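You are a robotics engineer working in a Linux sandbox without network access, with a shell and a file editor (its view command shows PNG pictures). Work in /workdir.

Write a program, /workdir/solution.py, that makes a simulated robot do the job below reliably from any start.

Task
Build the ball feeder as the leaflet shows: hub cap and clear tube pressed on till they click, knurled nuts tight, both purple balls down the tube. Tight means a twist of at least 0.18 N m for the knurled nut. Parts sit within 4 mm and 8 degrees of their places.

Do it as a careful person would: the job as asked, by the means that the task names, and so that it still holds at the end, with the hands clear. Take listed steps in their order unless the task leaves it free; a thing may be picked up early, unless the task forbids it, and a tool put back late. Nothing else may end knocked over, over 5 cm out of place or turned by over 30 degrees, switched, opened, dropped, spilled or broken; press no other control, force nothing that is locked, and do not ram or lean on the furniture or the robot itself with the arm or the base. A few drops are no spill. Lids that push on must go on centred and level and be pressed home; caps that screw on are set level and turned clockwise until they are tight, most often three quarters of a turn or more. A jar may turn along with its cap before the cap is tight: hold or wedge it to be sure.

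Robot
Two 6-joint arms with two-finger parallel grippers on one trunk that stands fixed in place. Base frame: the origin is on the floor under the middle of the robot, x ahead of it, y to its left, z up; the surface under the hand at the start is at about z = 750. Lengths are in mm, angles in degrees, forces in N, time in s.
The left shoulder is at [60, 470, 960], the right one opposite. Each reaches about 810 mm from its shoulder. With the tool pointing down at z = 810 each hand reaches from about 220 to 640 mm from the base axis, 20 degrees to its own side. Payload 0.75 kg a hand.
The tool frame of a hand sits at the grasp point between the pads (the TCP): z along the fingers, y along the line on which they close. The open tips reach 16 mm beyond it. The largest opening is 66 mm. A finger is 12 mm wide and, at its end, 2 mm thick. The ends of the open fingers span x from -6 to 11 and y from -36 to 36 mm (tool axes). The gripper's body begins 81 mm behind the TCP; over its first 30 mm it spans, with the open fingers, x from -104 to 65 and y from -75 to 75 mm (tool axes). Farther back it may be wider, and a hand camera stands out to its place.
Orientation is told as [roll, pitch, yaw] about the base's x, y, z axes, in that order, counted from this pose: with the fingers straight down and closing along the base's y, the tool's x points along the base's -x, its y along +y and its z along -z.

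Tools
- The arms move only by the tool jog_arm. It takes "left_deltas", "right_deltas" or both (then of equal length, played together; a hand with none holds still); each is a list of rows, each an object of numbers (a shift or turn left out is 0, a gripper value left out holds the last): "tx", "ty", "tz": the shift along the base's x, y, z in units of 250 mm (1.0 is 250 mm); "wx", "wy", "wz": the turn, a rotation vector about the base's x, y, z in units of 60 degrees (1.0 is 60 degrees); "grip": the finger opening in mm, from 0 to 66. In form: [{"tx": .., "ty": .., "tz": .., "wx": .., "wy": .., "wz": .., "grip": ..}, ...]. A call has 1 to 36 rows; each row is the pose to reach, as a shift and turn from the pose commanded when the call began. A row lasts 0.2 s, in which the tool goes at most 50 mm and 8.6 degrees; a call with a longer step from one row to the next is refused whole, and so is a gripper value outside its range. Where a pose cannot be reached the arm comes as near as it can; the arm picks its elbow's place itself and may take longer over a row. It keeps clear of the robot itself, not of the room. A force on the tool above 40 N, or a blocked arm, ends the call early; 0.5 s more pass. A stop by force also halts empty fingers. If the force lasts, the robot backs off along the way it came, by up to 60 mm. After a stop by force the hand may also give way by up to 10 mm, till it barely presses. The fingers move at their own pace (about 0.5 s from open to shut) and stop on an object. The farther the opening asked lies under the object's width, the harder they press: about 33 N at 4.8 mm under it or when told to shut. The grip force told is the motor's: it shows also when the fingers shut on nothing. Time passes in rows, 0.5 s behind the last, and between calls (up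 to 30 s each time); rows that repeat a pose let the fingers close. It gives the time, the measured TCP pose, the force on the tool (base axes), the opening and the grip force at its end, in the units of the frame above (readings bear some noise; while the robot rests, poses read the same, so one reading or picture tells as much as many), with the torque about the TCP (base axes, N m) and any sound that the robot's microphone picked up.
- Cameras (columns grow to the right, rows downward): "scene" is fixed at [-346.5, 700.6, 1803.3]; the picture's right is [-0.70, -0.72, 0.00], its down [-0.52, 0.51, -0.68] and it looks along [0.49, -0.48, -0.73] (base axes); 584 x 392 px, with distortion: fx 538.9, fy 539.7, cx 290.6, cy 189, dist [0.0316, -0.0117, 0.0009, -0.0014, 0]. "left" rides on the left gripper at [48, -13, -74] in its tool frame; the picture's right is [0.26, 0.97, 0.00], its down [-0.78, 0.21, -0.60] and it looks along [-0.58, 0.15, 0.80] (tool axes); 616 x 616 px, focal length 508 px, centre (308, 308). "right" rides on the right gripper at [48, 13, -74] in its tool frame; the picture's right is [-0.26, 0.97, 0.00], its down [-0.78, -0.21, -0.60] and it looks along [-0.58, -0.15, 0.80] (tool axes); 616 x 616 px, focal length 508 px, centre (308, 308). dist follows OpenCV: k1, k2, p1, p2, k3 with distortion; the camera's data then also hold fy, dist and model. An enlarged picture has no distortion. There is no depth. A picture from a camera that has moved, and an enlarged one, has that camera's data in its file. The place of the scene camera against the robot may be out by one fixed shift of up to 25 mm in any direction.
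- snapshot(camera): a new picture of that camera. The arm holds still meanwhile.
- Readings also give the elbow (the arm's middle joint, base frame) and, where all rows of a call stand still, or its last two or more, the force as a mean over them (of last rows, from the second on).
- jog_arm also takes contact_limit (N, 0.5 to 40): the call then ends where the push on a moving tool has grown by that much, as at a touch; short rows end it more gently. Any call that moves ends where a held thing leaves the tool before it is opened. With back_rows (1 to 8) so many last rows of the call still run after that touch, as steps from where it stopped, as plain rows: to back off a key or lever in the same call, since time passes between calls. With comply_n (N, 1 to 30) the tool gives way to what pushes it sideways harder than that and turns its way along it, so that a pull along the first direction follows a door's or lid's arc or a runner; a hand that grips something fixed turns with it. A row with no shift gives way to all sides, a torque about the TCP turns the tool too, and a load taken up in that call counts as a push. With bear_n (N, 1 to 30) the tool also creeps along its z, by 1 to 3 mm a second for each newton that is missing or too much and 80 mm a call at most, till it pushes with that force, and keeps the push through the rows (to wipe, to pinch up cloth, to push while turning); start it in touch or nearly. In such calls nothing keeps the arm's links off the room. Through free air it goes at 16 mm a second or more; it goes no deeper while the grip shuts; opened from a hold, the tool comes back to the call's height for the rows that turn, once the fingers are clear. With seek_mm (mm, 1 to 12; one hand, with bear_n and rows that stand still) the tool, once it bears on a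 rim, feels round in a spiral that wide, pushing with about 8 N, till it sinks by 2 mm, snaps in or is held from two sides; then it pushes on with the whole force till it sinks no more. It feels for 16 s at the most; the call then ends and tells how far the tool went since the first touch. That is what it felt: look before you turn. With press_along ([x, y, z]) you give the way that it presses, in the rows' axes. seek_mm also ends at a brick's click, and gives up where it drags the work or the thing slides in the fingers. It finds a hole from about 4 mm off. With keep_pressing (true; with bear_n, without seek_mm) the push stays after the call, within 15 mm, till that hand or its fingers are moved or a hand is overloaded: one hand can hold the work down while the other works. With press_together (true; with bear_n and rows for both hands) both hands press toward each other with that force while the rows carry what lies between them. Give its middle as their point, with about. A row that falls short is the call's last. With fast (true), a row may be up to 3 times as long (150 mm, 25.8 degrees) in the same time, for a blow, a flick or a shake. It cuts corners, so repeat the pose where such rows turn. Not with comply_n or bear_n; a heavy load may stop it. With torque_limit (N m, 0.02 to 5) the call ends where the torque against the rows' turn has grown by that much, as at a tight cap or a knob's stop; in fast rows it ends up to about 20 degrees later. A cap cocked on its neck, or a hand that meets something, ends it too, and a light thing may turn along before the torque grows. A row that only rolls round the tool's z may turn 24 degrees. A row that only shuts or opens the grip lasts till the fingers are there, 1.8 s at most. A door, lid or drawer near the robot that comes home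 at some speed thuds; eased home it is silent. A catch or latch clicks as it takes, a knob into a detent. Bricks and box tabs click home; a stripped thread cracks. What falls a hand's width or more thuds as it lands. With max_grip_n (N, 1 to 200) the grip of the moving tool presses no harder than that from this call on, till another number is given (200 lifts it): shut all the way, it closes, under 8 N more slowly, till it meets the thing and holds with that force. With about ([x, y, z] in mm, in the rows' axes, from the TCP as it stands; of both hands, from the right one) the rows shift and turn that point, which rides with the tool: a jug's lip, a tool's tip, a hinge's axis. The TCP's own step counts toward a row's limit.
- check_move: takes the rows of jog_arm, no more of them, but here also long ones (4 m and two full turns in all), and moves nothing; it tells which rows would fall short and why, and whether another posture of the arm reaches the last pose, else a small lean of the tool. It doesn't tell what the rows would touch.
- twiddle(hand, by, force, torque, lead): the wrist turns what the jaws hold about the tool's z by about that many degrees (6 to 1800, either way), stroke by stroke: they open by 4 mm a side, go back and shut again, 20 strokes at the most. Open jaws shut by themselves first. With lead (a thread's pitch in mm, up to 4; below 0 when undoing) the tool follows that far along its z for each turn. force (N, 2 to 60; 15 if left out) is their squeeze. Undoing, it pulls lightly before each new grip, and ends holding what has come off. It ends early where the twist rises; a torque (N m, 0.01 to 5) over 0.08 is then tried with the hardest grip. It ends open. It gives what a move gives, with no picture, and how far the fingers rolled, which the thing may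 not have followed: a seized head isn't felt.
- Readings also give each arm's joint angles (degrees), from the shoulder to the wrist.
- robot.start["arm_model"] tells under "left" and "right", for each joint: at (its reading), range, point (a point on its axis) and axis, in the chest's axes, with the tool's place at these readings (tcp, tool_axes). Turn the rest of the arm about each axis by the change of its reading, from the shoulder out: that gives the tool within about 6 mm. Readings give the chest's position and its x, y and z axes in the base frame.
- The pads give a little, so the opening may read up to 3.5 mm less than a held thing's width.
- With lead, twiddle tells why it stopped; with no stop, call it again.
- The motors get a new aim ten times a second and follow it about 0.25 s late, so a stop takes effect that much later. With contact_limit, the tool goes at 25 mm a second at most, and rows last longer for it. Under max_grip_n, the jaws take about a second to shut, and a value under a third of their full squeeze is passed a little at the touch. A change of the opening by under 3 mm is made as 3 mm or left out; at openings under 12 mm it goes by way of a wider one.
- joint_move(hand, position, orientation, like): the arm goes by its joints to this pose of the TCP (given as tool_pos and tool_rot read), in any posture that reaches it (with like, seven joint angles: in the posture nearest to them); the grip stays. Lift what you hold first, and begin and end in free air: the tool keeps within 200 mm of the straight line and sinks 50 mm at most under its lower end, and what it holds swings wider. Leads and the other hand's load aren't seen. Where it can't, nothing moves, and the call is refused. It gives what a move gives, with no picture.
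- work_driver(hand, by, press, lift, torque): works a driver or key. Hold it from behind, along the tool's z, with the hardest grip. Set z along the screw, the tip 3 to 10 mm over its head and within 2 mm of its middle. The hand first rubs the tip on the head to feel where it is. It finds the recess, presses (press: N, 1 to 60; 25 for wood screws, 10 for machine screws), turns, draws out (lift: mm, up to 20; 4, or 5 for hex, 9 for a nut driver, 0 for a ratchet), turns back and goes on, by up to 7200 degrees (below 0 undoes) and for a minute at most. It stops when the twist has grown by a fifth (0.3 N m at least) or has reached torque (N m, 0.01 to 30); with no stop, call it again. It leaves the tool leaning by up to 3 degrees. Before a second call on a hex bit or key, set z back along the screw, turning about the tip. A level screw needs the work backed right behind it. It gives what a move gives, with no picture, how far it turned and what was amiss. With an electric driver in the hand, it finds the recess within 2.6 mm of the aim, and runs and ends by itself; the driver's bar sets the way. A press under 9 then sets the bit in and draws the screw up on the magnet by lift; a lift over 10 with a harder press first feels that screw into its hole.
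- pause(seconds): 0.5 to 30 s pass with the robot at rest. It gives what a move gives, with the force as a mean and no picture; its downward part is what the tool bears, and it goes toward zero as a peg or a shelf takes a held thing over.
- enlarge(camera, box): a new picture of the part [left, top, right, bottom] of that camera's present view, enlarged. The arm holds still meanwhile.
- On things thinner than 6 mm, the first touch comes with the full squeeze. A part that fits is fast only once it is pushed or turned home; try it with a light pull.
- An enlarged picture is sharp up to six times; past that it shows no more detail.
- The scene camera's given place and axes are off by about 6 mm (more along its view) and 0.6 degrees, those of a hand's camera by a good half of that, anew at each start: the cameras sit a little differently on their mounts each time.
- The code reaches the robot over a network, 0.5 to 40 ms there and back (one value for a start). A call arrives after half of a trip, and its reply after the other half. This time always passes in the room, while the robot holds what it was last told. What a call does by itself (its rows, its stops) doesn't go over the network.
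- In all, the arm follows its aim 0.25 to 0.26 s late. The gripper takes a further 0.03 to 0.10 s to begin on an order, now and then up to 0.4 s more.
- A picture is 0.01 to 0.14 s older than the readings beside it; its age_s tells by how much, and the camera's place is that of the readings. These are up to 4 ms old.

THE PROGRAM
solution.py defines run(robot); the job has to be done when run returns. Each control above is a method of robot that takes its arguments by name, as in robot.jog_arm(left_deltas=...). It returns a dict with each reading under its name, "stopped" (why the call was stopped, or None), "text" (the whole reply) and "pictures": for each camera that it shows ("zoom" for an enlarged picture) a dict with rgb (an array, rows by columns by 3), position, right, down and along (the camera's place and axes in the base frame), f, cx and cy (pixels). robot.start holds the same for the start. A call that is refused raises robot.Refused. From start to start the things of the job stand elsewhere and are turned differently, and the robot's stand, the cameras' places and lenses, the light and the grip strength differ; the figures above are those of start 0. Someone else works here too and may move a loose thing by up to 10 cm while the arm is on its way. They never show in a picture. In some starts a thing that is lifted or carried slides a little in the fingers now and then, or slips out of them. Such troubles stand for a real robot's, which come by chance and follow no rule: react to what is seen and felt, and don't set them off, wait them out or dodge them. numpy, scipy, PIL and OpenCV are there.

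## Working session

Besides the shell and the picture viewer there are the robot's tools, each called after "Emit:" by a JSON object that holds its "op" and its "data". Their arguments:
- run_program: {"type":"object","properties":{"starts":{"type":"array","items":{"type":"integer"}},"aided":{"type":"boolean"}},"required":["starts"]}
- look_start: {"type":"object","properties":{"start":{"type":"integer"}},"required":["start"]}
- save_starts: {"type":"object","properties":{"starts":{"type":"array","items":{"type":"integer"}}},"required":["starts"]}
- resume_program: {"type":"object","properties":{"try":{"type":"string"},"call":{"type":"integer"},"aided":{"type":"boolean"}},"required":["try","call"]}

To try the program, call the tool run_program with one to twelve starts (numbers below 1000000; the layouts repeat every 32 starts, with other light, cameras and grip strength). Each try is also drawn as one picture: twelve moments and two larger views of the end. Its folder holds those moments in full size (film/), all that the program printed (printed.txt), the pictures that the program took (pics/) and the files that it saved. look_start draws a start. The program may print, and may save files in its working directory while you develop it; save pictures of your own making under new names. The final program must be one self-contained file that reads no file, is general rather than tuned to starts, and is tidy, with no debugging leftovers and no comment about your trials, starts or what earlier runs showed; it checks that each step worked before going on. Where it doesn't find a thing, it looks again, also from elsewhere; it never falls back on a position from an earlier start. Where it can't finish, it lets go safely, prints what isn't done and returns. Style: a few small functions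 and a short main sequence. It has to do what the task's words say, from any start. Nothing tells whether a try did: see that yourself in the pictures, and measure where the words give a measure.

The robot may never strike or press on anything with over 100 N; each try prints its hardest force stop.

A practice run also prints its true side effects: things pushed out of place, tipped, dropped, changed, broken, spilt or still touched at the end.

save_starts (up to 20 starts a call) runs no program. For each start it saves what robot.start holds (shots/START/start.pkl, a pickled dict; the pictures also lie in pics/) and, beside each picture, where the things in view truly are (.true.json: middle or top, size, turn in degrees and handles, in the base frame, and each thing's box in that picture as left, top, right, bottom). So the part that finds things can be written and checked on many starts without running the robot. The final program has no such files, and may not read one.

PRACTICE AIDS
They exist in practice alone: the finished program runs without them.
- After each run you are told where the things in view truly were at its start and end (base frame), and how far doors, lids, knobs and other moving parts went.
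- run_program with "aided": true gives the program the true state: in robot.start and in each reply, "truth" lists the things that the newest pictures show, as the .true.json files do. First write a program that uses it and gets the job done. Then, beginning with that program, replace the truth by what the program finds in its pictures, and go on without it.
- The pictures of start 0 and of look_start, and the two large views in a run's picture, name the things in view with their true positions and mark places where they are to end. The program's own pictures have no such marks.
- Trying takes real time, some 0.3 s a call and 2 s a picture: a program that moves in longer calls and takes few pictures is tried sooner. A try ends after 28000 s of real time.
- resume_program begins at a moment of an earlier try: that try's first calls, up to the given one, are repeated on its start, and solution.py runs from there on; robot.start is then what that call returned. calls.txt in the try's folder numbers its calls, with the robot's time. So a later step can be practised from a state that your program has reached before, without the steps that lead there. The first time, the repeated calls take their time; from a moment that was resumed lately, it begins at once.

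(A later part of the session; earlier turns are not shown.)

```bash
cd /workdir && cat src/a_geometry.py src/d_arm.py
```

```text
"""Builds the ball feeder as its leaflet shows.

Lengths are in mm, angles in degrees. Poses are 4x4 matrices in the bench frame: its origin is
on the mat under the middle of the feeder's base, and its axes run along the mat's grid.
The hand cameras calibrate each arm on that grid and find the parts by colour and outline.
"""
from copy import copy
from itertools import product

import cv2
import numpy as np
from numpy.linalg import inv, norm
from scipy import ndimage
from scipy.optimize import least_squares
from scipy.spatial import ConvexHull
from scipy.spatial.transform import Rotation

cv2.setNumThreads(1)


class Trouble(Exception):
    """A step did not work out."""


class Resisted(Trouble):
    """A turn met its torque limit."""


# ---------------------------------------------------------------- poses and solids

def pose(shift=(0, 0, 0), turn=(0, 0, 0)):
    T = np.eye(4)
    T[:3, :3] = Rotation.from_rotvec(turn, degrees=True).as_matrix()
    T[:3, 3] = shift
    return T


def spin(angle):
    return pose(turn=(0, 0, angle))


def above(T, height):
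    return pose((0, 0, height)) @ T


def moved(T, step):
    """T shifted by step[:3] and turned about its own origin by step[3:]."""
    U = pose(T[:3, 3] + step[:3], step[3:])
    U[:3, :3] = U[:3, :3] @ T[:3, :3]
    return U


def offset(A, B):
    """The step that moves B onto A."""
    turn = Rotation.from_matrix(A[..., :3, :3] @ np.swapaxes(B[..., :3, :3], -1, -2))
    return np.concatenate([A[..., :3, 3] - B[..., :3, 3], turn.as_rotvec(degrees=True)], -1)


def carry(T, points):
    return np.asarray(points) @ T[:3, :3].T + T[:3, 3]


def unit(v):
    return v / norm(v, axis=-1, keepdims=True)


def dot(a, b):
    return (a * b).sum(-1)


def lean(T):
    """The angle between the z axis of T and the vertical."""
    return np.degrees(np.arccos(np.clip(T[..., 2, 2], -1, 1)))


class Solid:
    """A convex solid. Each row of edges is a point, its tangent and the two faces' normals."""

    def __init__(self, corners, pitch=1.5):
        corners = np.array(corners, float)
        hull = ConvexHull(corners)
        faces, edges = hull.equations, []
        for i, (triangle, neighbours) in enumerate(zip(hull.simplices, hull.neighbors)):
            for k, j in enumerate(neighbours):
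                if j > i and faces[i, :3] @ faces[j, :3] < .9999:
                    a, b = corners[np.delete(triangle, k)]
                    n = int(norm(b - a) / pitch) + 1
                    frame = np.r_[unit(b - a), faces[i, :3], faces[j, :3]]
                    edges += [np.r_[a + (b - a) * (m + .5) / n, frame] for m in range(n)]
        self.corners, self.edges = corners[hull.vertices], np.array(edges)
        self.faces = np.unique(faces.round(5), axis=0)
        self.triangles = corners[hull.simplices]
        self.low, self.high = corners.min(0), corners.max(0)


def box(x0, x1, y0, y1, z0, z1, bevel=0, pitch=1.5):
    low, high = np.array([x0, y0, z0]), np.array([x1, y1, z1])
    return Solid([np.where(side, high, low) - (2 * side - 1) * bevel * (1 - axis)
                  for side in map(np.array, np.ndindex(2, 2, 2)) for axis in np.eye(3)], pitch)


def lathe(profile, x=0, y=0, sides=24):
    angles = np.arange(sides) * 2 * np.pi / sides
    return Solid([(x + r * np.cos(a), y + r * np.sin(a), z) for r, z in profile for a in angles])


def hole(radius, z, x=0, y=0):
    """The edge points of a round hole in an upward face."""
    a = np.linspace(0, 2 * np.pi, max(16, int(radius * 4)), endpoint=False)
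    c, s, o = np.cos(a), np.sin(a), 0 * a
    return np.c_[x + radius * c, y + radius * s, z + o, -s, c, o, o, o, o + 1, o, o, o + 1]


class Shape:
    """A few solids and holes in the frame of one thing."""

    def __init__(self, solids, holes=()):
        self.solids = solids
        self.edges = np.vstack([s.edges for s in solids] + list(holes))
        self.is_hole = np.arange(len(self.edges)) >= sum(len(s.edges) for s in solids)
        self.corners = np.vstack([s.corners for s in solids])
        self.low, self.high = self.corners.min(0), self.corners.max(0)
        self.middle, self.radius = (self.low + self.high) / 2, norm(self.high - self.low) / 2

    def hides(self, eye, points, swell=-.15):
        """Which of the points lie behind the shape as seen from the eye."""
        hidden = np.zeros(len(points), bool)
        for solid in self.solids:
            normals, levels = solid.faces[:, :3], solid.faces[:, 3] - swell
            a, b = normals @ eye + levels, points @ normals.T + levels
            near = np.flatnonzero(~(b[:, a > 0] > 0).any(1))
            b = b[near]
            t = a / np.where(a == b, 1e-9, a - b)
            enter = np.where(a > 0, t, 0).max(1)
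            leave = np.where((a <= 0) & (b > 0), t, 1).min(1)
            hidden[near[enter < leave]] = True
        return hidden

    def outline(self, eye):
        """The edges that the eye sees: points, tangents, the silhouette's normals, and hole flags."""
        points, tangents, first, second = np.split(self.edges, 4, axis=1)
        sight = eye - points
        a, b = dot(sight, first) > 0, dot(sight, second) > 0
        crease = a & b & ((dot(first, second) < .5) | self.is_hole)
        keep = np.flatnonzero((a != b) | crease)
        keep = keep[~self.hides(eye, points[keep])]
        out = unit(np.cross(sight[keep], tangents[keep]))
        out *= (np.sign(dot(out, (first + second)[keep])) * (a != b)[keep])[:, None]
        return points[keep], tangents[keep], out, self.is_hole[keep]

    def distance(self, points, reach=30.):
        """How near the nearest point comes to the shape; reach if none comes that near."""
        points = points[((points > self.low - reach) & (points < self.high + reach)).all(1)]
        for solid in self.solids:
            near = points[((points > solid.low - reach) & (points < solid.high + reach)).all(1)]
            if len(near):
                reach = min(reach, (near @ solid.faces[:, :3].T + solid.faces[:, 3]).max(1).min())
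        return reach

    def facets(self, count):
        """Random points of the surface, counted from the middle, and their normals."""
        triangles, random = np.vstack([s.triangles for s in self.solids]), np.random.default_rng(0)
        normals = np.cross(triangles[:, 1] - triangles[:, 0], triangles[:, 2] - triangles[:, 0])
        areas = np.cumsum(norm(normals, axis=1))
        drawn = np.searchsorted(areas, (np.arange(count) + .5) / count * areas[-1])
        points = (random.dirichlet((1, 1, 1), count)[..., None] * triangles[drawn]).sum(1)
        return np.array([points - self.middle, unit(normals[drawn])])

    def skin(self, pitch):
        """Points spread over the whole surface."""
        points = []
        for a, b, c in np.vstack([s.triangles for s in self.solids]):
            n = int(max(norm(b - a), norm(c - a), norm(c - b)) / pitch * 1.5) + 1
            i, j = np.tril_indices(n + 1)
            points.append(a + np.outer(i - j, b - a) / n + np.outer(j, c - a) / n)
        points = np.vstack([self.corners] + points)
        return points[np.unique(np.floor(points / pitch), axis=0, return_index=True)[1]]


# ---------------------------------------------------------------- the arms

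UPPER_ARM, UPPER_BEND, FOREARM, HAND_LENGTH = 305.85, 11.228, 300, 200
JOINT_LOW = np.array([-150, -60, 33, -110, 14, -168])
JOINT_HIGH = np.array([150, 67, 165, 110, 120, 168])
JOINT_SLACK = np.array([.12, .55, .35, .1, .2, .1])
SLACK_GROWTH = np.array([0, .007, .002, 0, 0, 0])  # for each degree that the upper arm leans out
PITCH_JOINTS = np.array([0, 1, 1, 0, 1, 0])
JOINT_STIFFNESS = np.array([150, 330, 300, 60, 100, 25])  # N m per radian
ROW_KEYS = ("tx", "ty", "tz", "wx", "wy", "wz")
ROW_UNITS = np.array([250, 250, 250, 60, 60, 60])
OPEN = 66
DECK_FRONT, DECK_TOP, COLUMN_RADIUS = 123, -127, 68
# How far joint zeros, the camera's mount and the shoulder's place may be off.
CALIBRATION_DOUBT = np.r_[[3] * 6, [.15] * 3, [.2] * 3, 999, 999, 10, .3, .3, .3]


def forward(angles):
    """Tool poses in the shoulder's frame."""
    q = np.radians(angles)
    upper, fore = q[..., 1] + np.radians(UPPER_BEND), q[..., 1] + q[..., 2]
    out = UPPER_ARM * np.sin(upper) + FOREARM * np.sin(fore)
    wrist = [out * np.cos(q[..., 0]), out * np.sin(q[..., 0]),
             UPPER_ARM * np.cos(upper) + FOREARM * np.cos(fore)]
    T = np.zeros(q.shape[:-1] + (4, 4)) + np.eye(4)
    T[..., :3, :3] = (Rotation.from_euler("ZY", np.stack([q[..., 0], fore], -1))
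                      * Rotation.from_euler("ZYZ", q[..., 3:])).as_matrix()
    T[..., :3, 3] = np.stack(wrist, -1) + HAND_LENGTH * T[..., :3, 2]
    return T


def backward(T):
    """Joint angles for tool poses in the shoulder's frame; out of reach, the arm is stretched."""
    x, y, z = np.moveaxis(T[..., :3, 3] - HAND_LENGTH * T[..., :3, 2], -1, 0)
    span = (x * x + y * y + z * z - UPPER_ARM ** 2 - FOREARM ** 2) / (2 * UPPER_ARM * FOREARM)
    elbow, swing = np.arccos(np.clip(span, -1, .985)), np.arctan2(y, x)
    upper = np.arctan2(np.hypot(x, y), z) - np.arctan2(FOREARM * np.sin(elbow),
                                                       UPPER_ARM + FOREARM * np.cos(elbow))
    c, s, cf, sf = np.cos(swing), np.sin(swing), np.cos(upper + elbow), np.sin(upper + elbow)
    axes = np.array([[c * cf, s * cf, -sf], [-s, c, 0 * c], [c * sf, s * sf, cf]])
    Q = np.moveaxis(axes, (0, 1), (-2, -1)) @ T[..., :3, :3]
    angles = [swing, upper, elbow, np.arctan2(Q[..., 1, 2], Q[..., 0, 2]),
              np.arccos(np.clip(Q[..., 2, 2], -1, 1)), np.arctan2(Q[..., 2, 1], -Q[..., 2, 0])]
    return np.degrees(np.stack(angles, -1)) + (0, -UPPER_BEND, UPPER_BEND, 0, 0, 0)


def deck_room(T):
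    """How far the hand is from the robot's deck and the arm's column, for tool poses in the shoulder's frame."""
    x, y, z = np.moveaxis(T[..., :3, :3] @ HAND_POINTS.T + T[..., :3, 3:], -2, 0)
    return np.minimum(np.maximum(x - DECK_FRONT, z - DECK_TOP), np.hypot(x, y) - COLUMN_RADIUS).min(-1)


def between(corners, step=.5):
    """A dense path of joint angles through the corners."""
    legs = [np.linspace(a, b, int(np.abs(b - a).max() / step) + 2) for a, b in zip(corners, corners[1:])]
    return np.vstack(legs)


class Arm:
    """One arm: its readings, its calibration against the bench, and its moves."""

    def __init__(self, robot, side):
        self.robot, self.side, self.sign = robot, side, 1 if side == "left" else -1
        self.shoulder = np.array([60, 470 * self.sign, 960])
        self.slack, self.held, self.fixes, self.mat_tone = np.zeros(6), None, [], None
        self.clicked = False
        self.read(robot.start)
        self.aimed = self.angles
        given = View(robot.start["pictures"][side]).given
        self.mount = inv(pose(self.shoulder) @ forward(self.angles)) @ given
        self.expected = np.r_[np.zeros(12), self.shoulder - (470, -40, 757), 0, 0, 0]
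        self.calibration = self.expected.copy()

    def read(self, reply):
        T = pose(np.array(reply[self.side + "_tool_pos"]) - self.shoulder)
        T[:3, :3] = Rotation.from_euler("xyz", reply[self.side + "_tool_rot"], degrees=True).as_matrix()
        self.angles, self.reply = backward(T @ FINGERS_DOWN), reply
        self.clicked |= "snap" in str(reply.get("heard"))
        self.gap = reply[self.side + "_finger_gap"]
        self.force = np.array(reply[self.side + "_contact_force"])
        self.torque = np.array(reply[self.side + "_ft_torque"])
        return reply

    def tool(self, angles=None, calibration=None):
        """Where the tool truly is at these joint readings."""
        x = self.calibration if calibration is None else calibration
        return pose(x[12:15], x[15:]) @ forward((self.angles if angles is None else angles) + x[:6])

    def camera(self, angles, calibration=None):
        x = self.calibration if calibration is None else calibration
        return self.tool(angles, x) @ pose(x[6:9], x[9:12]) @ self.mount

    def joints(self, T):
        x = self.calibration
        return backward(inv(pose(x[12:15], x[15:])) @ T) - x[:6]

    def room(self, angles):
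        """The room to the deck, both as the robot reckons it and as it truly is."""
        return np.minimum(deck_room(forward(angles)), deck_room(forward(angles + self.calibration[:6])))

    def strain(self, angles):
        """A cost that grows toward the joints' limits and the deck, and is infinite beyond them."""
        room = np.minimum(angles - JOINT_LOW, JOINT_HIGH - angles) / (20, 6, 14, 70, 20, 30)
        room = np.concatenate([room, (self.room(angles)[..., None] - 4) / 20], -1)
        return np.where((room > 0).all(-1), (np.maximum(0, 1 - room) ** 2).sum(-1), np.inf)

    def add_fix(self, angles, T, information):
        """Takes in a measured pose of the camera."""
        spread = inv(information + np.eye(6) * 1e-3) + np.diag(np.repeat([.15, .03], 3) ** 2)
        self.fixes.append((angles, T, np.linalg.cholesky(inv(spread)).T))
        self.recalibrate(angles)

    def recalibrate(self, angles):
        """Fits the calibration to all fixes, most closely to those near these joint angles."""
        readings, poses, weights = map(np.array, zip(*self.fixes))
        near = np.exp(-(norm(readings - angles, axis=1) / 25) ** 2)
        weights = weights * (.3 + .7 * near)[:, None, None]

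        def misfit(x):
            errors = weights @ offset(self.camera(readings, x), poses)[..., None]
            return np.r_[errors.ravel(), (x - self.expected) / CALIBRATION_DOUBT]

        self.calibration = least_squares(misfit, self.calibration, loss="soft_l1", f_scale=1.5).x

    def learn_mount(self, views):
        """Finds the open fingers in the views, which tells where the tool is for the camera."""
        tips = Shape([finger(side, np.add(FINGER_TIP, (0, self.gap / 2, 0))) for side in (-1, 1)])
        keep = tips.edges[:, 2] > -15
        tips.edges, tips.is_hole = tips.edges[keep], tips.is_hole[keep]
        for view in views:
            view.T, view.fingers = self.mount, []
        shifts = patch(9, .75, np.arange(-18, 18.1, 1.5)) @ self.mount[:3, :3].T
        scores = sum(view.contrast(tips, np.eye(4), "grey", shifts, band=1)[0] for view in views)
        T, met = fit(views, tips, pose(shifts[scores.argmax()]), [2, 2, 2, .3, .3, .3],
                     (1.2, .8, .6, .4, .4))
        if met > .7:
            self.expected[6:12] = offset(inv(T), np.eye(4))
            self.calibration[6:12] = self.expected[6:12]
            self.recalibrate(self.angles)
        return met > .7

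    def picture(self, box=None):
        """A new view, posed as the calibration has it."""
        if box is None:
            picture = self.robot.snapshot(camera=self.side)["pictures"][self.side]
        else:
            picture = self.robot.enlarge(camera=self.side, box=box)["pictures"]["zoom"]
        view = View(picture, self.mat_tone)
        self.mat_tone = view.mat_tone
        view.angles = self.angles = backward(pose(-self.shoulder) @ view.given @ inv(self.mount))
        self.place(view)
        return view

    def place(self, view):
        view.T = self.camera(view.angles)
        tool = inv(view.T) @ self.tool(view.angles)
        view.fingers = [(FINGERS[k], tool @ pose((0, k * self.gap / 2, 0))) for k in (-1, 1)]
        if self.held:
            view.fingers.append((self.held.kind.shape, tool @ self.held.hold))

    def send(self, steps, grip=None, **options):
        """One call of the arm: steps are shifts and turns from the pose commanded last."""
        rows = [dict(zip(ROW_KEYS, (step / ROW_UNITS).tolist())) for step in steps]
        if grip is not None:
            rows[0]["grip"] = float(np.clip(grip, 0, OPEN))
        try:
            reply = self.read(self.robot.jog_arm(**{self.side + "_deltas": rows}, **options))
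        except self.robot.Refused as refusal:
            raise Trouble("a move was refused: %s" % refusal)
        if reply["stopped"] or "out of reach" in reply["text"]:
            self.aimed, self.slack = self.angles, np.zeros(6)
            why = reply["stopped"] or "out of reach"
            raise (Resisted if "torque grew" in why else Trouble)("the %s arm: %s" % (self.side, why))
        if self.lost_hold():
            raise Trouble("the %s slipped out of the fingers" % self.held.name)

    def lost_hold(self):
        return self.held is not None and self.gap < self.held.width - 4

    def origin(self, trust):
        """Where a move starts: with full trust at the readings, with none where the last was aimed."""
        return self.aimed + trust * (self.angles - self.aimed)

    def follow(self, path, pace=40., trust=1., led=1, **options):
        """Runs along a dense path of joint angles, leading the led joints by their friction's slack."""
        path = np.vstack([self.origin(trust), path])
        aims, haste = [path[0] + self.slack], 3 if options.get("fast") else 1
        for before, after in zip(path, path[1:]):
            band = JOINT_SLACK + SLACK_GROWTH * max(after[1], 0)
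            self.slack = np.clip(self.slack + 4 * led * (after - before), -band, band)
            aims.append(after + self.slack)
        aims, self.aimed = np.array(aims), path[-1]
        steps = offset(forward(aims[1:]), forward(aims[:-1]))
        spent = np.maximum(norm(steps[:, :3], axis=1) / pace, norm(steps[:, 3:], axis=1) / min(pace, 8))
        spent = np.r_[0, np.cumsum(spent / haste + 1e-9)]
        speeds = np.ones(int(spent[-1] + 1.9))
        speeds[[0, -1]] = .55
        marks = np.r_[0, np.cumsum(speeds), speeds.sum()] * spent[-1] / speeds.sum()
        poses = forward(np.array([np.interp(marks, spent, joint) for joint in aims.T]).T)
        for first in range(0, len(poses) - 1, 36):
            self.send(offset(poses[first + 1:first + 37], poses[first]), **options)

    def straight(self, *goals, pace=10., trust=1., **options):
        """Moves the tool along straight lines through the poses."""
        path, start = [], self.tool(self.origin(trust))
        for goal in goals:
            step = offset(goal, start)
            n = int(norm(step) / 2) + 2
            path += [moved(start, step * k / n) for k in range(1, n + 1)]
            start = goal
        self.follow(self.joints(np.array(path)), pace, trust, **options)

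    def shift(self, step, pace=6.):
        """Moves the command on by the step, whatever holds the tool up."""
        self.straight(moved(self.tool(self.aimed), step), pace=pace, trust=0)

    def correct(self, step):
        """Shifts the tool by a small step. It goes up and down for it, since joints at rest stick."""
        aim = moved(self.tool(self.aimed), step)
        self.straight(above(aim, 10), aim, pace=5, trust=0, led=PITCH_JOINTS)

    def aim_at(self, angles, grip=None):
        poses = forward(np.linspace(self.aimed, angles, 4))
        self.aimed = angles
        self.send(offset(poses[1:], poses[0]), grip)

    def push(self, point, force, grip=None):
        """Leads the soft joints on, so that the point pushes harder by about this force."""
        local = carry(inv(self.tool()), point)
        shifts = np.array([carry(T, local) - point for T in self.tool(self.angles + .01 * np.eye(6))])
        self.aim_at(self.aimed + np.degrees(shifts @ force / np.radians(.01) / 1000 / JOINT_STIFFNESS), grip)

    def relax(self):
        """Takes the command back to where the tool is, so that it presses on nothing."""
        self.aimed, self.slack = self.aimed + self.slack, np.zeros(6)
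        self.aim_at(self.angles)

    def grip(self, opening, rows=1, **options):
        self.send(np.zeros((rows, 6)), opening, **options)
```

```bash
cd /workdir && cat src/e_bench.py src/f_plan.py
```

```text
# ---------------------------------------------------------------- the bench

SIGHT_LINE = unit(np.array([-.38, 0, .95]))
# For the left arm (mirrored for the right): the point looked at, its distance, yaw and tilt.
BASE_VIEWS = [((-20, 0, 20), 290, -70, -10), ((-30, 20, 20), 290, 5, 10)]
MAT_VIEWS = [((-150, 40, 0), 330, -50, -18), ((-20, 190, 0), 330, -10, 0),
             ((-165, 170, 0), 330, -40, -22), ((-150, 320, 0), 330, 30, -15),
             ((-30, 360, 0), 330, -20, -10)]


class Part:
    """One part of the kit, and its seat on the part that takes it (its host; None is the base).

    The entry is how far above its seat the part first meets something. T is its pose if that is
    known, the hold its pose in the hand, and the leads are places where to look for it.
    The fall is where it slipped out, and the failures are the arms and tool poses of failed grips.
    It is placed once it was let go on its seat, and mounted once it was seen there.
    """

    def __init__(self, name, host, seat, entry):
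        self.name, self.kind, self.host, self.seat, self.entry = name, KINDS[name], host, seat, entry
        self.T, self.hold, self.fall, self.leads, self.failures = None, None, None, [], []
        self.placed = self.mounted = False

    @property
    def middle(self):
        return carry(self.T, self.kind.shape.middle)


def kit():
    """The parts in the leaflet's order."""
    servo = Part("servo", None, pose((0, 10, 18), (0, 0, -90)), 25.5)
    bridge = Part("bridge", None, pose((32, 0, 56), (0, 0, 90)), 43)
    tube = Part("tube", bridge, pose((0, 0, 28)), 7)
    return [servo, Part("chute", None, pose((-22, -37.1, 18), (0, 0, -90)), 3),
            Part("shelf", None, pose((32, 0, 51), (0, 0, 90)), 48),
            Part("wheel", servo, pose((10, 0, 39)), 37), Part("cap", servo, pose((10, 0, 69)), 7),
            bridge, *[Part("nut", None, pose((*post, 90)), 9) for post in POSTS],
            tube, *[Part("ball", tube, pose((0, 0, 51.5)), 0) for _ in range(2)]]


def shift_base(views, T, step, others, riders):
    """Shifts and turns the base by a few such steps, to where its outline suits the wood's colour."""
    shifts, options = patch(3 * step, step * .75), []
    for angle in np.arange(-3, 4) * step * .6:
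        U = T @ spin(angle)
        hiding = others + [(shape, U @ V) for shape, V in riders]
        sums = [view.contrast(SLAB, U, "wood", shifts, hiding, step) for view in views]
        worth = sum(total for total, _ in sums) / (sum(count for _, count in sums) + 50)
        worth -= .01 * (norm(shifts, axis=1) + abs(angle)) / step
        options.append((worth.max(), pose(shifts[worth.argmax()]) @ U))
    return max(options, key=lambda option: option[0])[1]


class Bench:
    """What is known of the work place, and looking and moving about in it."""

    def __init__(self, robot):
        self.robot, self.arms = robot, [Arm(robot, "left"), Arm(robot, "right")]
        self.base, self.parts, self.busy = np.eye(4), kit(), self.arms[0]

    def things(self, but=()):
        """The shape and pose of all that stands on the bench."""
        return [(BASE, self.base), (FITTINGS, np.eye(4))] + [
            (p.kind.shape, p.T) for p in self.parts if p.T is not None and p not in but]

    def loose(self):
        """The parts that are neither placed nor in a hand."""
        return [p for p in self.parts if not p.placed and all(arm.held is not p for arm in self.arms)]

    def perched(self, part):
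        """Whether the part was last seen up on the work."""
        return part.T is not None and BASE.distance(carry(inv(self.base) @ part.T, part.kind.skin)) < 5

    def seat(self, part):
        return (part.host.T if part.host else self.base) @ part.seat

    def clearance(self, points, but=(), reach=30.):
        """How near the points come to the bench or to anything on it."""
        on_mat = ((points[:, :2] > MAT[0] - 2) & (points[:, :2] < MAT[1] + 2)).all(1)
        reach = min(reach, (points[:, 2] - np.where(on_mat, 0, TABLE_LEVEL)).min())
        low, high = points.min(0), points.max(0)
        for shape, T in self.things(but):
            middle = carry(T, shape.middle)
            if norm(middle - np.clip(middle, low, high)) < shape.radius + reach:
                reach = shape.distance(carry(inv(T), points), reach)
        return reach

    def load(self, arm):
        """Points on the hand and on what it holds, in the tool frame."""
        points = [PALM_SKIN, hand_skin(arm.gap)[::4]]
        if arm.held:
            points.append(carry(arm.held.hold, arm.held.kind.skin))
        return np.vstack(points)

    def travel(self, arm, goal, grip=OPEN):
        """Goes to the joint angles in an arc that is high enough, with the other arm out of the way."""
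        for other in self.arms:
            if other is not arm:
                self.park(other)
        self.busy = arm
        self.arc(arm, goal, None if arm.held else grip)

    def arc(self, arm, goal, grip=None):
        load, ends, options = self.load(arm), np.array([arm.angles, goal]), []
        heights = arm.tool(ends)[:, 2, 3]
        levers = np.radians(norm(forward(ends)[:, :2, 3], axis=1))
        for level in (0, 70, 100, 130, 170, 210, 250, 300):
            tops = ends - np.outer(np.maximum(level - heights, 0) / levers, np.eye(6)[1])
            path = between(tops, 2.5)
            gaps = [self.clearance(carry(T, load)) for T in arm.tool(path)] + [7 * arm.room(path).min()]
            options.append((min(gaps), -level, tops))
            if min(gaps) > 25:
                break
        tops = max(options, key=lambda option: option[:2])[2]
        arm.follow(between([ends[0], *tops, ends[1]]), grip=grip)

    def park(self, arm):
        goal = np.array([-8 * arm.sign, 5, 85, 0, 90, 0])
        if np.abs(arm.angles - goal).max() > 5:
            self.arc(arm, goal)

    def aim(self, arm, point, distance, yaw, tilt, lowest=0):
        """Joint angles from which the camera sees the point well, turned about as wished."""
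        wishes = [(abs(a) / 30 + abs(b - tilt) / 10, hand_pose(yaw + a, b))
                  for a in range(-180, 180, 15) for b in np.r_[tilt, -40:51:10]]
        costs, poses = map(np.array, zip(*wishes))
        poses[:, :3, 3] = point - poses[:, :3, :3] @ (arm.mount[:3, 3] * (1, 0, 1) + distance * SIGHT_LINE)
        angles, load = arm.joints(poses), self.load(arm)
        costs = costs + arm.strain(angles) + np.where(poses[:, 2, 3] < lowest, np.inf, 0)
        for i in np.argsort(costs)[:np.isfinite(costs).sum()]:
            if self.clearance(carry(poses[i], load)) > 22:
                return angles[i]
        return None

    def look(self, arm, box=None):
        """Takes a picture and lets its grid lines refine the arm's calibration."""
        view = arm.picture(box)
        fix = fix_camera(view, view.grid_lines(), view.T, (2, .5))
        say("   look", fix and offset(fix[0], view.T))
        if fix:
            arm.add_fix(view.angles, *fix)
            arm.place(view)
        return view

    def anchor(self, arm, view, reach):
        """Fixes a camera that is far off: the grid gives all but whole steps, the base gives those."""
        lines = view.grid_lines()
        fix = len(lines[0]) > 400 and fix_camera(view, lines, rough_camera(view, lines), (10, 2))
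        if not fix:
            return False
        steps, scores = np.arange(-reach, reach + 1, GRID), []
        shifts = [pose((x, y, 0)) for x in steps for y in steps]
        for shift in shifts:
            view.T = shift @ fix[0]
            total, count = view.contrast(SLAB, np.eye(4), "wood", np.zeros((1, 3)), band=4)
            scores.append(total[0] / (count + 150))
        best = np.argsort(scores)[::-1]
        if scores[best[0]] < .35 or scores[best[0]] < 1.15 * scores[best[1]]:
            return False
        arm.add_fix(view.angles, shifts[best[0]] @ fix[0], fix[1])
        return True

    def calibrate(self, arm):
        """Finds the base from high up, then views it from several sides."""
        views = []
        for x, y, yaw in ((300, 130, -20), (340, 40, -30), (270, 200, -15), (380, 120, -40), (300, 0, 0)):
            T = pose((x, y * arm.sign, 1060) - arm.shoulder) @ hand_pose(yaw * arm.sign)
            self.travel(arm, backward(T))
            views.append(arm.picture())
            if self.anchor(arm, views[-1], 220):
                break
        else:
            raise Trouble("the feeder's base was not found")
        for point, distance, yaw, tilt in BASE_VIEWS:
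            point = np.multiply(point, (1, arm.sign, 1))
            self.travel(arm, self.aim(arm, point, distance, yaw * arm.sign, tilt, 150))
            views.append(arm.picture())
            self.anchor(arm, views[-1], 40)
        views += self.sweep(arm)
        if not arm.learn_mount(views[:4]) and not arm.learn_mount(views[4:]):
            raise Trouble("the %s camera does not show its fingers" % arm.side)
        for view in views:
            arm.place(view)
        return views

    def sweep(self, arm, turn=0):
        """Views of this arm's half of the mat."""
        views = []
        for point, distance, yaw, tilt in MAT_VIEWS:
            point = np.multiply(point, (1, arm.sign, 1))
            goal = self.aim(arm, point, distance, (yaw + turn) * arm.sign, tilt, 150)
            if goal is not None:
                self.travel(arm, goal)
                views.append(self.look(arm))
        return views

    def nearest_arm(self, point):
        return min(self.arms, key=lambda arm: norm(arm.calibration[12:14] - point[:2]))

    def view_round(self, arm, point, distance, turns, tilt=0):
        """Views of the point from several sides."""
        x, y = point[:2] - arm.calibration[12:14]
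        views = []
        for turn in turns:
            goal = self.aim(arm, point, distance, np.degrees(np.arctan2(y, x)) + turn, tilt, 70)
            if goal is not None:
                self.travel(arm, goal)
                views.append(self.look(arm))
        return views

    def follow_base(self, views, searches=((), (3, 1.5), (8, 4, 2), (12, 12, 8, 4, 2), (32, 20, 12, 8, 4, 2))):
        """Fits the base, which may have slid, with all that is mounted on it. Gives the share that fits."""
        mounted = [part for part in self.parts if part.mounted and part.T is not None]
        riders = [(part.kind.shape, inv(self.base) @ part.T) for part in mounted if part.name != "tube"]
        others, results = self.things(mounted)[1:], []
        for steps in searches:
            T = self.base
            for step in steps:
                T = shift_base(views, T, step, others, riders)
            results.append(fit(views, BASE, T, (3, 3, .01, .01, .01, 2), (4, 3, 2, 1.5, 1, .7, .5), others,
                               riders=riders))
            say("   base", offset(results[-1][0], self.base)[[0, 1, 5]], "at", offset(results[-1][0], np.eye(4))[[0, 1, 5]], "met %.2f" % results[-1][1])
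            if results[-1][1] > .7:
                break
        return max(results, key=lambda result: result[1])

    def check_base(self, view):
        """Lets the base follow a view that shows it well. False if the view speaks against its pose."""
        if len(view.outline(BASE, self.base, self.things()[1:])[0]) < 100:
            return True
        T, met = self.follow_base([view], [()])
        if met > .72:
            self.move_base(T)
        return met > .45

    def find_base(self):
        """Views the work from two sides with an empty hand, from more if the base is not clear."""
        arm = min(self.arms, key=lambda arm: (arm.held is not None, arm is not self.busy))
        for distance, turns in ((270, (30, -35)), (350, (-60, 0, 55))):
            views = self.view_round(arm, carry(self.base, (0, 0, 30)), distance, turns)
            T, met = self.follow_base(views)
            if met > .55:
                self.move_base(T)
                return views
        raise Trouble("the feeder's base was not found")

    def move_base(self, T):
        for part in self.parts:
            if part.mounted and part.T is not None:
                part.T = T @ inv(self.base) @ part.T
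        self.base = T


# ---------------------------------------------------------------- choosing grips

APPROACH = 70
HAND_CORNERS = np.vstack([PALM_SKIN[ConvexHull(PALM_SKIN).vertices], FINGER_TIP])
PUT_DOWN_COST = 4


def reach_costs(arm, tools, lift):
    """How awkward the tool poses are for the arm, with the way to them from behind and from above."""
    stages = (tools, tools @ pose((0, 0, -APPROACH)), above(tools, lift))
    tilt, roll = 180 - lean(tools), np.abs(tools[..., 2, 1])
    return np.max([arm.strain(arm.joints(T)) for T in stages], 0) + (tilt / 45) ** 2 + (roll / .15) ** 2


def finger_room(bench, part, T, tool, gap):
    """How much room the hand has round the part at the pose T."""
    palm = carry(tool, PALM_SKIN)
    return min(bench.clearance(carry(tool, hand_skin(gap)), [part], 8),
               bench.clearance(palm, [part], 24) / 3, part.kind.shape.distance(carry(inv(T), palm), 16) / 2)


def crowding(room):
    return 6 * (1 - min(room, 8) / 8) ** 2 if room > .8 else np.inf


class Station:
    """A place of a part, and for each arm, like pose and grip what it costs to hold the part there."""

    def __init__(self, bench, part, T, lift=40, rest=False):
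        self.bench, self.part, self.T, self.rest, self.checked = bench, part, T, rest, set()
        self.poses = T @ part.kind.symmetry
        self.tools = self.poses[:, None] @ part.kind.grips
        lowest = (self.tools[..., 2, :3] @ HAND_CORNERS.T).min(-1) + self.tools[..., 2, 3]
        usable = (np.abs(self.tools[..., 2, 1]) < .6) & (self.tools[..., 2, 2] < -.15)
        usable &= lowest > floor_under(T[:3, 3]) + .8
        self.costs = np.full((2,) + usable.shape, np.inf)
        if usable.any():
            for costs, arm in zip(self.costs, bench.arms):
                costs[usable] = reach_costs(arm, self.tools[usable], lift)

    def check(self, side, grip):
        """Adds the cost of crowding to the best like pose. True if it was added before."""
        like = self.costs[side, :, grip].argmin()
        if (like, grip) in self.checked:
            return True
        gap = self.part.kind.widths[grip] + 7
        room = finger_room(self.bench, self.part, self.T, self.tools[like, grip], gap)
        self.costs[:, like, grip] += crowding(room)
        self.checked.add((like, grip))
        return False


def rest_places(bench, part):
    """Free places on the mat where the part can be put down to be gripped anew."""
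    kind, others, places = part.kind, bench.things([part]), []
    obstacles = np.vstack([carry(T, shape.skin(15)) for shape, T in others[:1] + others[2:]]
                          + [FITTINGS.skin(25)])[:, :2]
    middle = (bench.arms[0].calibration[13] + bench.arms[1].calibration[13]) / 2
    spots = np.array([(x, y) for x in range(-150, 41, 10) for y in range(-300, 301, 10)], float)
    room = norm(spots[:, None] - obstacles, axis=2).min(1)
    worth = np.minimum(room, kind.shape.radius + 40) - .1 * np.abs(spots[:, 1] - middle)
    for _ in range(10):
        spot = spots[worth.argmax()]
        worth[norm(spots - spot, axis=1) < 45] = -np.inf
        for posture in kind.stands:
            for yaw in range(0, 360 // len(kind.symmetry) if posture[2, 2] > .99 else 360, 20):
                T = resting(kind.shape, spin(yaw) @ posture, spot)
                points = carry(T, kind.skin)
                if floor_under(points + (-8, 0, 0)).min() == 0 and bench.clearance(
                        points + (0, 0, 12), [part], 12) > 11 and norm(
                        points[::5, None, :2] - obstacles, axis=2).min() > 12:
                    places.append(T)
    return places


def cheapest_route(stations):
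    """The cost and the carries (from, to, arm, grip) that bring a part from the first to the last."""
    grip_costs = stations[0].part.kind.grip_costs
    costs = np.array([station.costs.min(1) for station in stations])
    while True:
        to_go, rounds = np.r_[np.full(len(stations) - 1, np.inf), 0], []
        for _ in range(4 if len(stations) > 2 else 1):
            arrive = costs + to_go[:, None, None]
            arrive[0] = np.inf
            total = (costs + arrive.min(0) + grip_costs).reshape(len(stations), -1)
            rounds.append((total.argmin(1), arrive.argmin(0)))
            to_go = np.r_[total.min(1)[:-1] + PUT_DOWN_COST, 0]
        if not np.isfinite(to_go[0]):
            return np.inf, []
        route, here = [], 0
        for choices, targets in rounds[::-1]:
            side, grip = divmod(choices[here], len(grip_costs))
            route.append((here, targets[side, grip], side, grip))
            here = targets[side, grip]
            if here == len(stations) - 1:
                break
        fresh = [k for a, b, side, grip in route for k in (a, b) if not stations[k].check(side, grip)]
        if not fresh:
            return to_go[0] - PUT_DOWN_COST, [(stations[a], stations[b], *way) for a, b, *way in route]
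        for k in fresh:
            costs[k] = stations[k].costs.min(1)


def levelled(kind, T):
    """The like pose of a round part whose y axis is level."""
    if kind.name == "ball":
        return pose(carry(T, kind.shape.middle) - kind.shape.middle)
    return T @ spin(np.degrees(np.arctan2(T[2, 1], T[2, 0]))) if kind.round else T


def plan(bench, part):
    """The next carry: the arm, the part's pose, the grip, and a place to rest it or None for its seat."""
    here = Station(bench, part, levelled(part.kind, part.T))
    for side, tool in part.failures:
        here.costs[side] += 3 * np.exp(-3 * ((here.tools - tool)[..., :3, :3] ** 2).sum((-2, -1)))
    seat = Station(bench, part, bench.seat(part), part.entry + 30)
    cost, route = cheapest_route([here, seat])
    if cost > PUT_DOWN_COST + 3:
        rests = [Station(bench, part, T, rest=True) for T in rest_places(bench, part)]
        cost, route = cheapest_route([here, *rests, seat])
    if not route:
        raise Trouble("no way to carry the " + part.name)
    _, target, side, grip = route[0]
    say("plan", part.name, "cost %.1f" % cost, [(bench.arms[s].side, divmod(int(g), 72)[0], "tilts", [round(float(180 - lean(k.tools[k.costs[s, :, g].argmin(), g]))) for k in (a, b)], b.T[:3, 3].round()) for a, b, s, g in route])
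    return bench.arms[side], here.poses[here.costs[side, :, grip].argmin()], grip, target.T if target.rest else None
```

```bash
cd /workdir && cat src/g_handle.py src/h_mount.py src/j_main.py
```

```text
# ---------------------------------------------------------------- looking for parts, picking and placing

FINE = (2, 1.5, 1, .7, .5, .4)


def search(bench, views, parts, fall=None):
    """Gives those of the parts a pose that the views show. Returns the places of weaker finds."""
    kind, others = parts[0].kind, bench.things(parts)
    finds = Search(views, kind, others).finds()
    if fall is not None and not (finds and finds[0][0] > CLEAR):
        finds += [(.75 * score, T) for score, T in TumbleSearch(views, kind, others, fall).finds()]
        finds.sort(key=lambda find: -find[0])
    say("search", kind.name, *["%.2f %s %.0f |" % (s, T[:3, 3].round(1), lean(T)) for s, T in finds[:4]])
    sure = [T for score, T in finds if score > FOUND][:len(parts)]
    for part, T in zip(parts, sorted(sure, key=lambda T: -T[1, 3])):
        part.T = T
    return [carry(T, kind.shape.middle) for score, T in finds[len(sure):] if score > SUSPECT][:2]


def survey(bench, views):
    """Seeks all loose parts whose place is not known in these views."""
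    for kind in KINDS.values():
        missing = [part for part in bench.loose() if part.kind is kind and part.T is None]
        suspects = search(bench, views, missing) if missing else []
        for part in missing:
            part.leads = suspects[:]


def locate(bench, part):
    """Measures a loose part from near by. If it is not there, looks all over the bench from new sides."""
    fallen = part.fall is not None
    part.leads = [part.fall] * fallen + part.leads
    for turn in (0, -50, 45, None):
        for _ in range(5):
            if part.T is None and not part.leads:
                break
            spot = part.leads.pop(0) if part.T is None else part.middle
            distance, turns = (250, (-55, -5, 45)) if fallen else (200, (-40, 35))
            views = bench.view_round(bench.nearest_arm(spot), spot, distance + part.kind.shape.radius, turns)
            if bench.perched(part):
                score, part.T = refine(views, part.kind, part.T, bench.things([part]), (2, 2, 2, 3, 3, 3))
                if score > FOUND:
                    return
            part.T = None
            search(bench, views, [part], spot if fallen else None)
            if part.T is not None and norm(part.middle - spot) < 30:
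                return
        if turn is not None:
            survey(bench, [view for arm in bench.arms for view in bench.sweep(arm, turn)])
    raise Trouble("the %s was not found" % part.name)


def track(bench, part, views):
    """Refines the pose of a loose part. Trouble if it is not where it was."""
    others = bench.things([part])
    score, T = refine(views, part.kind, part.T, others, (2, 2, .3, .5, .5, 3))
    say("   track %.2f" % score, offset(T, part.T))
    newest = agreement(views[-1:], part.kind, T, others)[0]
    if score < .8 * FOUND or newest < .15 or norm(offset(T, part.T)[:3]) > 6:
        raise Trouble("the %s is not where it was" % part.name)
    part.T = T


def opening(bench, part, tool, width):
    """The widest opening of the fingers that leaves them room round the part."""
    gaps = [min(width + margin, OPEN) for margin in (20, 15, 11, 8)]
    return max(gaps, key=lambda gap: min(finger_room(bench, part, part.T, tool, gap), (gap - width) / 2.5))


def line_up(arm, goal, points, tolerance, tries):
    """Corrects the tool's pose till the points that ride with it are over their places, and low enough."""
    for _ in range(tries):
        errors = carry(goal, points) - carry(arm.tool(), points)
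        say("   line_up %.2f" % norm(errors[:, :2], axis=1).max(), errors.mean(0), offset(goal, arm.tool())[3:])
        if norm(errors[:, :2], axis=1).max() < tolerance and errors[:, 2].mean() > -1.5:
            break
        arm.correct(.8 * offset(goal, arm.tool()))


def pick(bench, arm, part, grip):
    """Grips the part and lifts it."""
    hold, width = inv(part.kind.grips[grip]), part.kind.widths[grip]

    def tool(back=0):
        return part.T @ inv(hold) @ pose((0, 0, -back))

    bench.travel(arm, arm.joints(tool(APPROACH)))
    views = [bench.look(arm)]
    track(bench, part, views)
    arm.straight(tool(30), pace=14)
    views.append(bench.look(arm))
    track(bench, part, views)
    gap = opening(bench, part, tool(), width)
    arm.straight(tool(14), grip=gap)
    arm.straight(tool(), pace=6)
    line_up(arm, tool(), [PAD], 1.2, 3)
    before = inv(arm.tool()) @ part.T
    arm.grip(0, 2)
    say("   closed", arm.gap, arm.reply[arm.side + "_grasp_force"], "moved", offset(before @ inv(part.T) @ arm.tool(), np.eye(4)))
    if not width - 4.5 < arm.gap < width + 2:
        arm.grip(gap)
        arm.straight(tool(APPROACH))
        raise Trouble("the grip missed the " + part.name)
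    part.hold = part.grasp = squared(moved(before, offset(inv(arm.tool()) @ part.T, before) / 2), hold)
    arm.held, part.T, part.width, part.leads, part.fall = part, None, arm.gap, [part.middle], None
    arm.straight(above(arm.tool(), max(45, part.entry + 10)))


def squared(hold, wish):
    """The hold once the fingers have centred the part and turned it square to their pads."""
    step = offset(hold @ inv(wish) @ pose(PAD), pose(PAD)) * (1, 0, 1, 0, 1, 0)
    return moved(pose(PAD), step) @ pose(-PAD) @ wish


def check_hold(arm, view):
    """Measures how the part lies in the fingers, where it may have slid."""
    part, view = arm.held, copy(view)
    view.T, view.fingers = inv(arm.tool(view.angles)) @ view.T, view.fingers[:2]
    score, part.hold = polish([view], part.kind, part.grasp, (), (.6, .15, .6, .2, 1.5, .2), FINE, PAD)
    say("   hold %.2f" % score, offset(part.hold @ inv(part.grasp) @ pose(PAD), pose(PAD)), "gap", arm.gap)
    shifts, guesses, slides = patch(10.5, 1.5)[:, [0, 2, 1]], [], []
    for pitch in range(-32, 33, 4) if part.name != "ball" else [0]:
        T = pose(PAD, (0, pitch, 0)) @ pose(-PAD) @ part.grasp
        worth = agreement([view], part.kind, T, (), shifts, 1.5) - .002 * (norm(shifts, axis=1) + abs(pitch) / 2)
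        guesses.append((worth.max(), pose(shifts[worth.argmax()]) @ T))
    for _, guess in sorted(guesses, key=lambda guess: -guess[0])[:3]:
        other, T = polish([view], part.kind, guess, (), (2, .15, 2, .2, 4, .2), FINE, PAD)
        slides.append((other - .005 * norm(offset(T, part.grasp)[3:]), T))
    other, T = max(slides, key=lambda slide: slide[0])
    say("   other %.2f" % other)
    if other > max(score + .12, FOUND):
        say("   SLID %.2f" % other, offset(T @ inv(part.grasp) @ pose(PAD), pose(PAD)))
        part.hold = part.grasp = T


def holding_costs(bench, arm, goal, lift):
    """For each like pose of the goal, what it costs to bring the part there as it is held."""
    part = arm.held
    likes = goal @ part.kind.symmetry
    tools = likes @ inv(part.hold)
    costs = np.where(tools[:, 2, 2] < 0, reach_costs(arm, tools, lift), np.inf)
    costs[costs > costs.min() + 6] = np.inf
    for i in np.flatnonzero(np.isfinite(costs)):
        costs[i] += crowding(max(1, finger_room(bench, part, likes[i], tools[i], arm.gap + 9)))
    return costs


def best_way(bench, arm, goal, lift):
    """The turn from the goal to the like pose that suits the hand best."""
    costs = holding_costs(bench, arm, goal, lift)
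    if not np.isfinite(costs.min()):
        raise Trouble("the %s cannot be brought there as it is held" % arm.held.name)
    return arm.held.kind.symmetry[costs.argmin()]


def let_go(bench, arm):
    """Opens the fingers as far as there is room, and backs away."""
    arm.relax()
    part, tool = arm.held, arm.tool()
    part.T, arm.held = tool @ part.hold, None
    arm.grip(opening(bench, part, tool, arm.gap + 1.5), 2)
    arm.straight(tool @ pose((0, 0, -15)), above(tool @ pose((0, 0, -45)), 25))


def lower_to(arm, goal, force=6.):
    """Lowers the tool to the goal, unless the force holds it up. Gives the height that is left."""
    for _ in range(12):
        height = arm.tool()[2, 3] - goal[2, 3]
        say("   lower", offset(arm.tool(), goal)[:3], "led %.1f" % (arm.tool()[2, 3] - arm.tool(arm.aimed)[2, 3]), arm.force)
        if height < .8 or arm.force[2] > force:
            break
        arm.shift(np.r_[0, 0, -np.clip(height + 2, 4, 20), 0, 0, 0])
    return arm.tool()[2, 3] - goal[2, 3]


def put_down(bench, arm, place):
    """Stands the part on the mat."""
    part = arm.held
    place = place @ best_way(bench, arm, place, 40)
    bench.travel(arm, arm.joints(above(place, 40) @ inv(part.hold)))
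    check_hold(arm, bench.look(arm))
    arm.straight(above(place, 12) @ inv(part.hold))
    arm.aimed = arm.angles
    if lower_to(arm, above(place, -.5) @ inv(part.hold)) > 8:
        raise Trouble("something lies under the " + part.name)
    let_go(bench, arm)


def set_aside(bench, arm):
    """Puts what the hand holds down on the free place that it reaches best."""
    places = rest_places(bench, arm.held)
    if not places:
        raise Trouble("there is no room for the " + arm.held.name)
    put_down(bench, arm, min(places, key=lambda T: holding_costs(bench, arm, T, 40).min()))


def fetch(bench, part):
    """Gets the part into a hand that can bring it to its seat, by way of rests on the mat if need be."""
    for _ in range(4):
        locate(bench, part)
        arm, part.T, grip, rest = plan(bench, part)
        part.failures.append((bench.arms.index(arm), part.T @ part.kind.grips[grip]))
        pick(bench, arm, part, grip)
        part.failures.pop()
        if rest is None:
            return arm
        put_down(bench, arm, rest)
    raise Trouble("no grip brings the %s to its seat" % part.name)


# ---------------------------------------------------------------- mounting

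CLICKING = ("cap", "tube")
# Rounds of tries to get a part in: how far beside the seat's middle each one aims.
AIMS = [[(0, 0)] * 3, [(0, 0), (.9, 0), (-.5, .8), (-.5, -.8)],
        [(0, 0), (1.1, 1.1), (-1.1, 1.1), (-1.1, -1.1), (1.1, -1.1)]]


def check_both(bench, arm):
    """Looks at the held part and the work below it. False if the work has moved."""
    view = bench.look(arm)
    check_hold(arm, view)
    arm.place(view)
    return bench.check_base(view)


def hover(bench, arm, part):
    """Brings the part over its seat. Gives the turn that it goes in with."""
    for sure in (False, True):
        way = best_way(bench, arm, bench.seat(part), part.entry + 30)
        bench.travel(arm, arm.joints(above(bench.seat(part) @ way, part.entry + 30) @ inv(part.hold)))
        if check_both(bench, arm) or sure:
            return way
        bench.find_base()


def slide_in(bench, arm, part, way, aim):
    """Lowers the part into its seat as far as it slides. False if it met a rim and was lifted again."""
    def tool(height):
        return pose((*aim, height)) @ bench.seat(part) @ way @ inv(part.hold)

    arm.straight(tool(part.entry + 16), pace=7)
    check_both(bench, arm)
    arm.straight(tool(part.entry + 4), pace=4)
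    ends = np.outer((-1, 1), (part.kind.shape.high[0] * (not part.kind.round), 0, 0))
    line_up(arm, tool(part.entry + 4), carry(part.hold @ inv(way), ends), .5, 5)
    arm.aimed = arm.angles
    entered = part.entry == 0 or lower_to(arm, tool(max(part.entry - 4, 0)), 7.5) < 1.5
    if entered and lower_to(arm, tool(0), 7.5) < 3.5:
        say("   left %.1f" % (arm.tool() - tool(0))[2, 3], arm.force)
        return True
    say("   RIM", offset(arm.tool() @ part.hold, tool(0) @ part.hold), aim)
    arm.relax()
    arm.straight(above(arm.tool(), 12), tool(part.entry + 26))
    return False


def insert(bench, arm, part):
    """Tries to slide the part in, and measures the work anew after each round of tries."""
    for aims in AIMS:
        way = hover(bench, arm, part)
        if any(slide_in(bench, arm, part, way, aim) for aim in aims):
            return
        bench.find_base()
    raise Trouble("the %s does not go in" % part.name)


def press(arm, point):
    """Presses down on the point harder and harder. True once something clicks."""
    lowest = arm.tool()[2, 3] - 8
    for force in (8, 13, 18, 23, 28, 32, 32):
        if arm.clicked or arm.tool()[2, 3] < lowest:
            break
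        arm.push(point, .8 * (arm.force * (.5, .5, 1) - (0, 0, force)))
        say("   push", force, arm.tool()[:3, 3], arm.force)
    return arm.clicked


def mount(bench, part):
    """Fetches the part and puts it on its seat."""
    say("=====", part.name)
    arm = fetch(bench, part)
    arm.clicked = False
    insert(bench, arm, part)
    part.placed = part.name not in CLICKING or press(arm, bench.seat(part)[:3, 3])
    let_go(bench, arm)
    if not part.placed:
        raise Trouble("the %s did not click" % part.name)


def review(bench, part):
    """Looks at the work and measures where the part sits. Trouble if that is not its seat."""
    kind, part.mounted = part.kind, False
    views = bench.find_base()
    seat, others = bench.seat(part), bench.things([part])
    if part.name == "nut":
        seat[2, 3] = min(part.T[2, 3], seat[2, 3])
    for turns in ((), (-70, 0, 70)):
        views += bench.view_round(bench.busy, seat[:3, 3], 220, turns)
        score, T = refine(views, kind, seat, others, (1, 1, 2, 2, 2, 2))
        step = offset(T, seat)
        seated = norm(step[:3]) < 3 and norm(step[3:]) < 5
        upright, met = fit(views, kind.shape, pose(step[:3] * seated) @ seat, (.7, .7, .7, .1, .1, 1.5),
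                           FINE[1:4], others)
        say("   review %.2f met %.2f" % (score, met), offset(T, bench.seat(part)), offset(upright, bench.seat(part)))
        if seated if score > FOUND else met > .5:
            part.T, part.mounted = upright, True
            return
    part.T, part.placed, part.fall = T if score > FOUND else None, False, seat[:3, 3]
    raise Trouble("the %s does not sit in its place" % part.name)


def review_balls(bench, ball):
    """Looks for the last ball at the foot of the tube: it stands that high only on top of the first."""
    ball.T, ball.leads, tube = None, [], ball.host
    if ball is not bench.parts[-1]:
        return
    views = bench.find_base()
    for turns in ((), (-60, 0, 60)):
        views += bench.view_round(bench.busy, tube.T[:3, 3], 200, turns, 15)
        crown = carry(tube.T, patch(3, 1.5, (9,)))
        shares = [sample(view.mask("lilac"), view.project(crown)).mean() / 255
                  for view in views if view.shows(crown, bench.things([tube])).all()]
        say("   balls", np.array(shares))
        if shares and np.median(shares) > .5:
            return
    ball.placed = False
    raise Trouble("the tube does not show both balls")


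# ---------------------------------------------------------------- the job

TRIES = 7


def note_fall(bench, part, T):
    """Notes where to look for a part that has slipped out at the pose T: it may have dropped into its seat."""
    part.fall = np.r_[carry(T, part.kind.shape.middle)[:2], 20]
    if norm((T - bench.seat(part))[:2, 3]) < 4:
        part.T, part.placed = bench.seat(part), part.name not in CLICKING


def free_hand(bench, arm):
    """Lets the hand press on nothing and raises it, opened unless it still holds its part."""
    arm.read(bench.robot.pause(seconds=1))
    part, tool = arm.held, arm.tool()
    if arm.lost_hold():
        say("   LOST", part.name, arm.gap, arm.tool()[:3, 3])
        note_fall(bench, part, tool @ part.hold)
        arm.held = None
    arm.relax()
    if bench.clearance(carry(tool, bench.load(arm))) < 20:
        if arm.held:
            arm.straight(above(tool, part.entry + 25), pace=7)
        else:
            arm.grip(max(arm.gap, min(arm.gap + 10, NUT_GAP)))
            arm.straight(tool @ pose((0, 0, -15)), above(tool @ pose((0, 0, -45)), 25))


def recover(bench, thorough):
    """Frees the hands after trouble, and finds out how the work stands."""
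    for arm in bench.arms:
        free_hand(bench, arm)
    bench.find_base()
    if thorough:
        views = [view for arm in bench.arms for view in bench.sweep(arm)]
        for part in bench.loose():
            if not bench.perched(part):
                part.T = None
        survey(bench, views)
    for arm in bench.arms:
        if arm.held:
            set_aside(bench, arm)


def explore(bench):
    """Calibrates both arms and finds the base and the parts."""
    views = [view for arm in bench.arms for view in bench.calibrate(arm)]
    bench.move_base(bench.follow_base(views)[0])
    survey(bench, views)


def install(bench, part):
    """Does one step of the leaflet, and tries again after trouble. True once it is done."""
    for attempt in range(TRIES):
        try:
            if attempt:
                recover(bench, thorough=attempt % 3 == 0)
            if not part.placed:
                mount(bench, part)
            (review_balls if part.name == "ball" else review)(bench, part)
            if part.name == "nut":
                tighten(bench, part)
            return True
        except (Trouble, ValueError) as trouble:
            say("TROUBLE", _tb.format_exc() if isinstance(trouble, ValueError) else trouble)
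            print("%s: %s" % (part.name, trouble))
    return False


def clear_hands(bench):
    """Puts down what a hand still holds, and takes both arms away from the work."""
    for _ in range(3):
        try:
            for arm in bench.arms:
                free_hand(bench, arm)
                if arm.held:
                    set_aside(bench, arm)
            for arm in bench.arms:
                bench.park(arm)
            return
        except (Trouble, ValueError) as trouble:
            print("While clearing the hands:", trouble)


def run(robot):
    bench = Bench(robot)
    say("bench", bench)
    to_do = list(bench.parts)
    try:
        explore(bench)
    except Trouble as trouble:
        print(trouble)
    else:
        while to_do and install(bench, to_do[0]):
            to_do.pop(0)
    clear_hands(bench)
    print("Not done: " + ", ".join(part.name for part in to_do) if to_do else "The ball feeder is built.")
```

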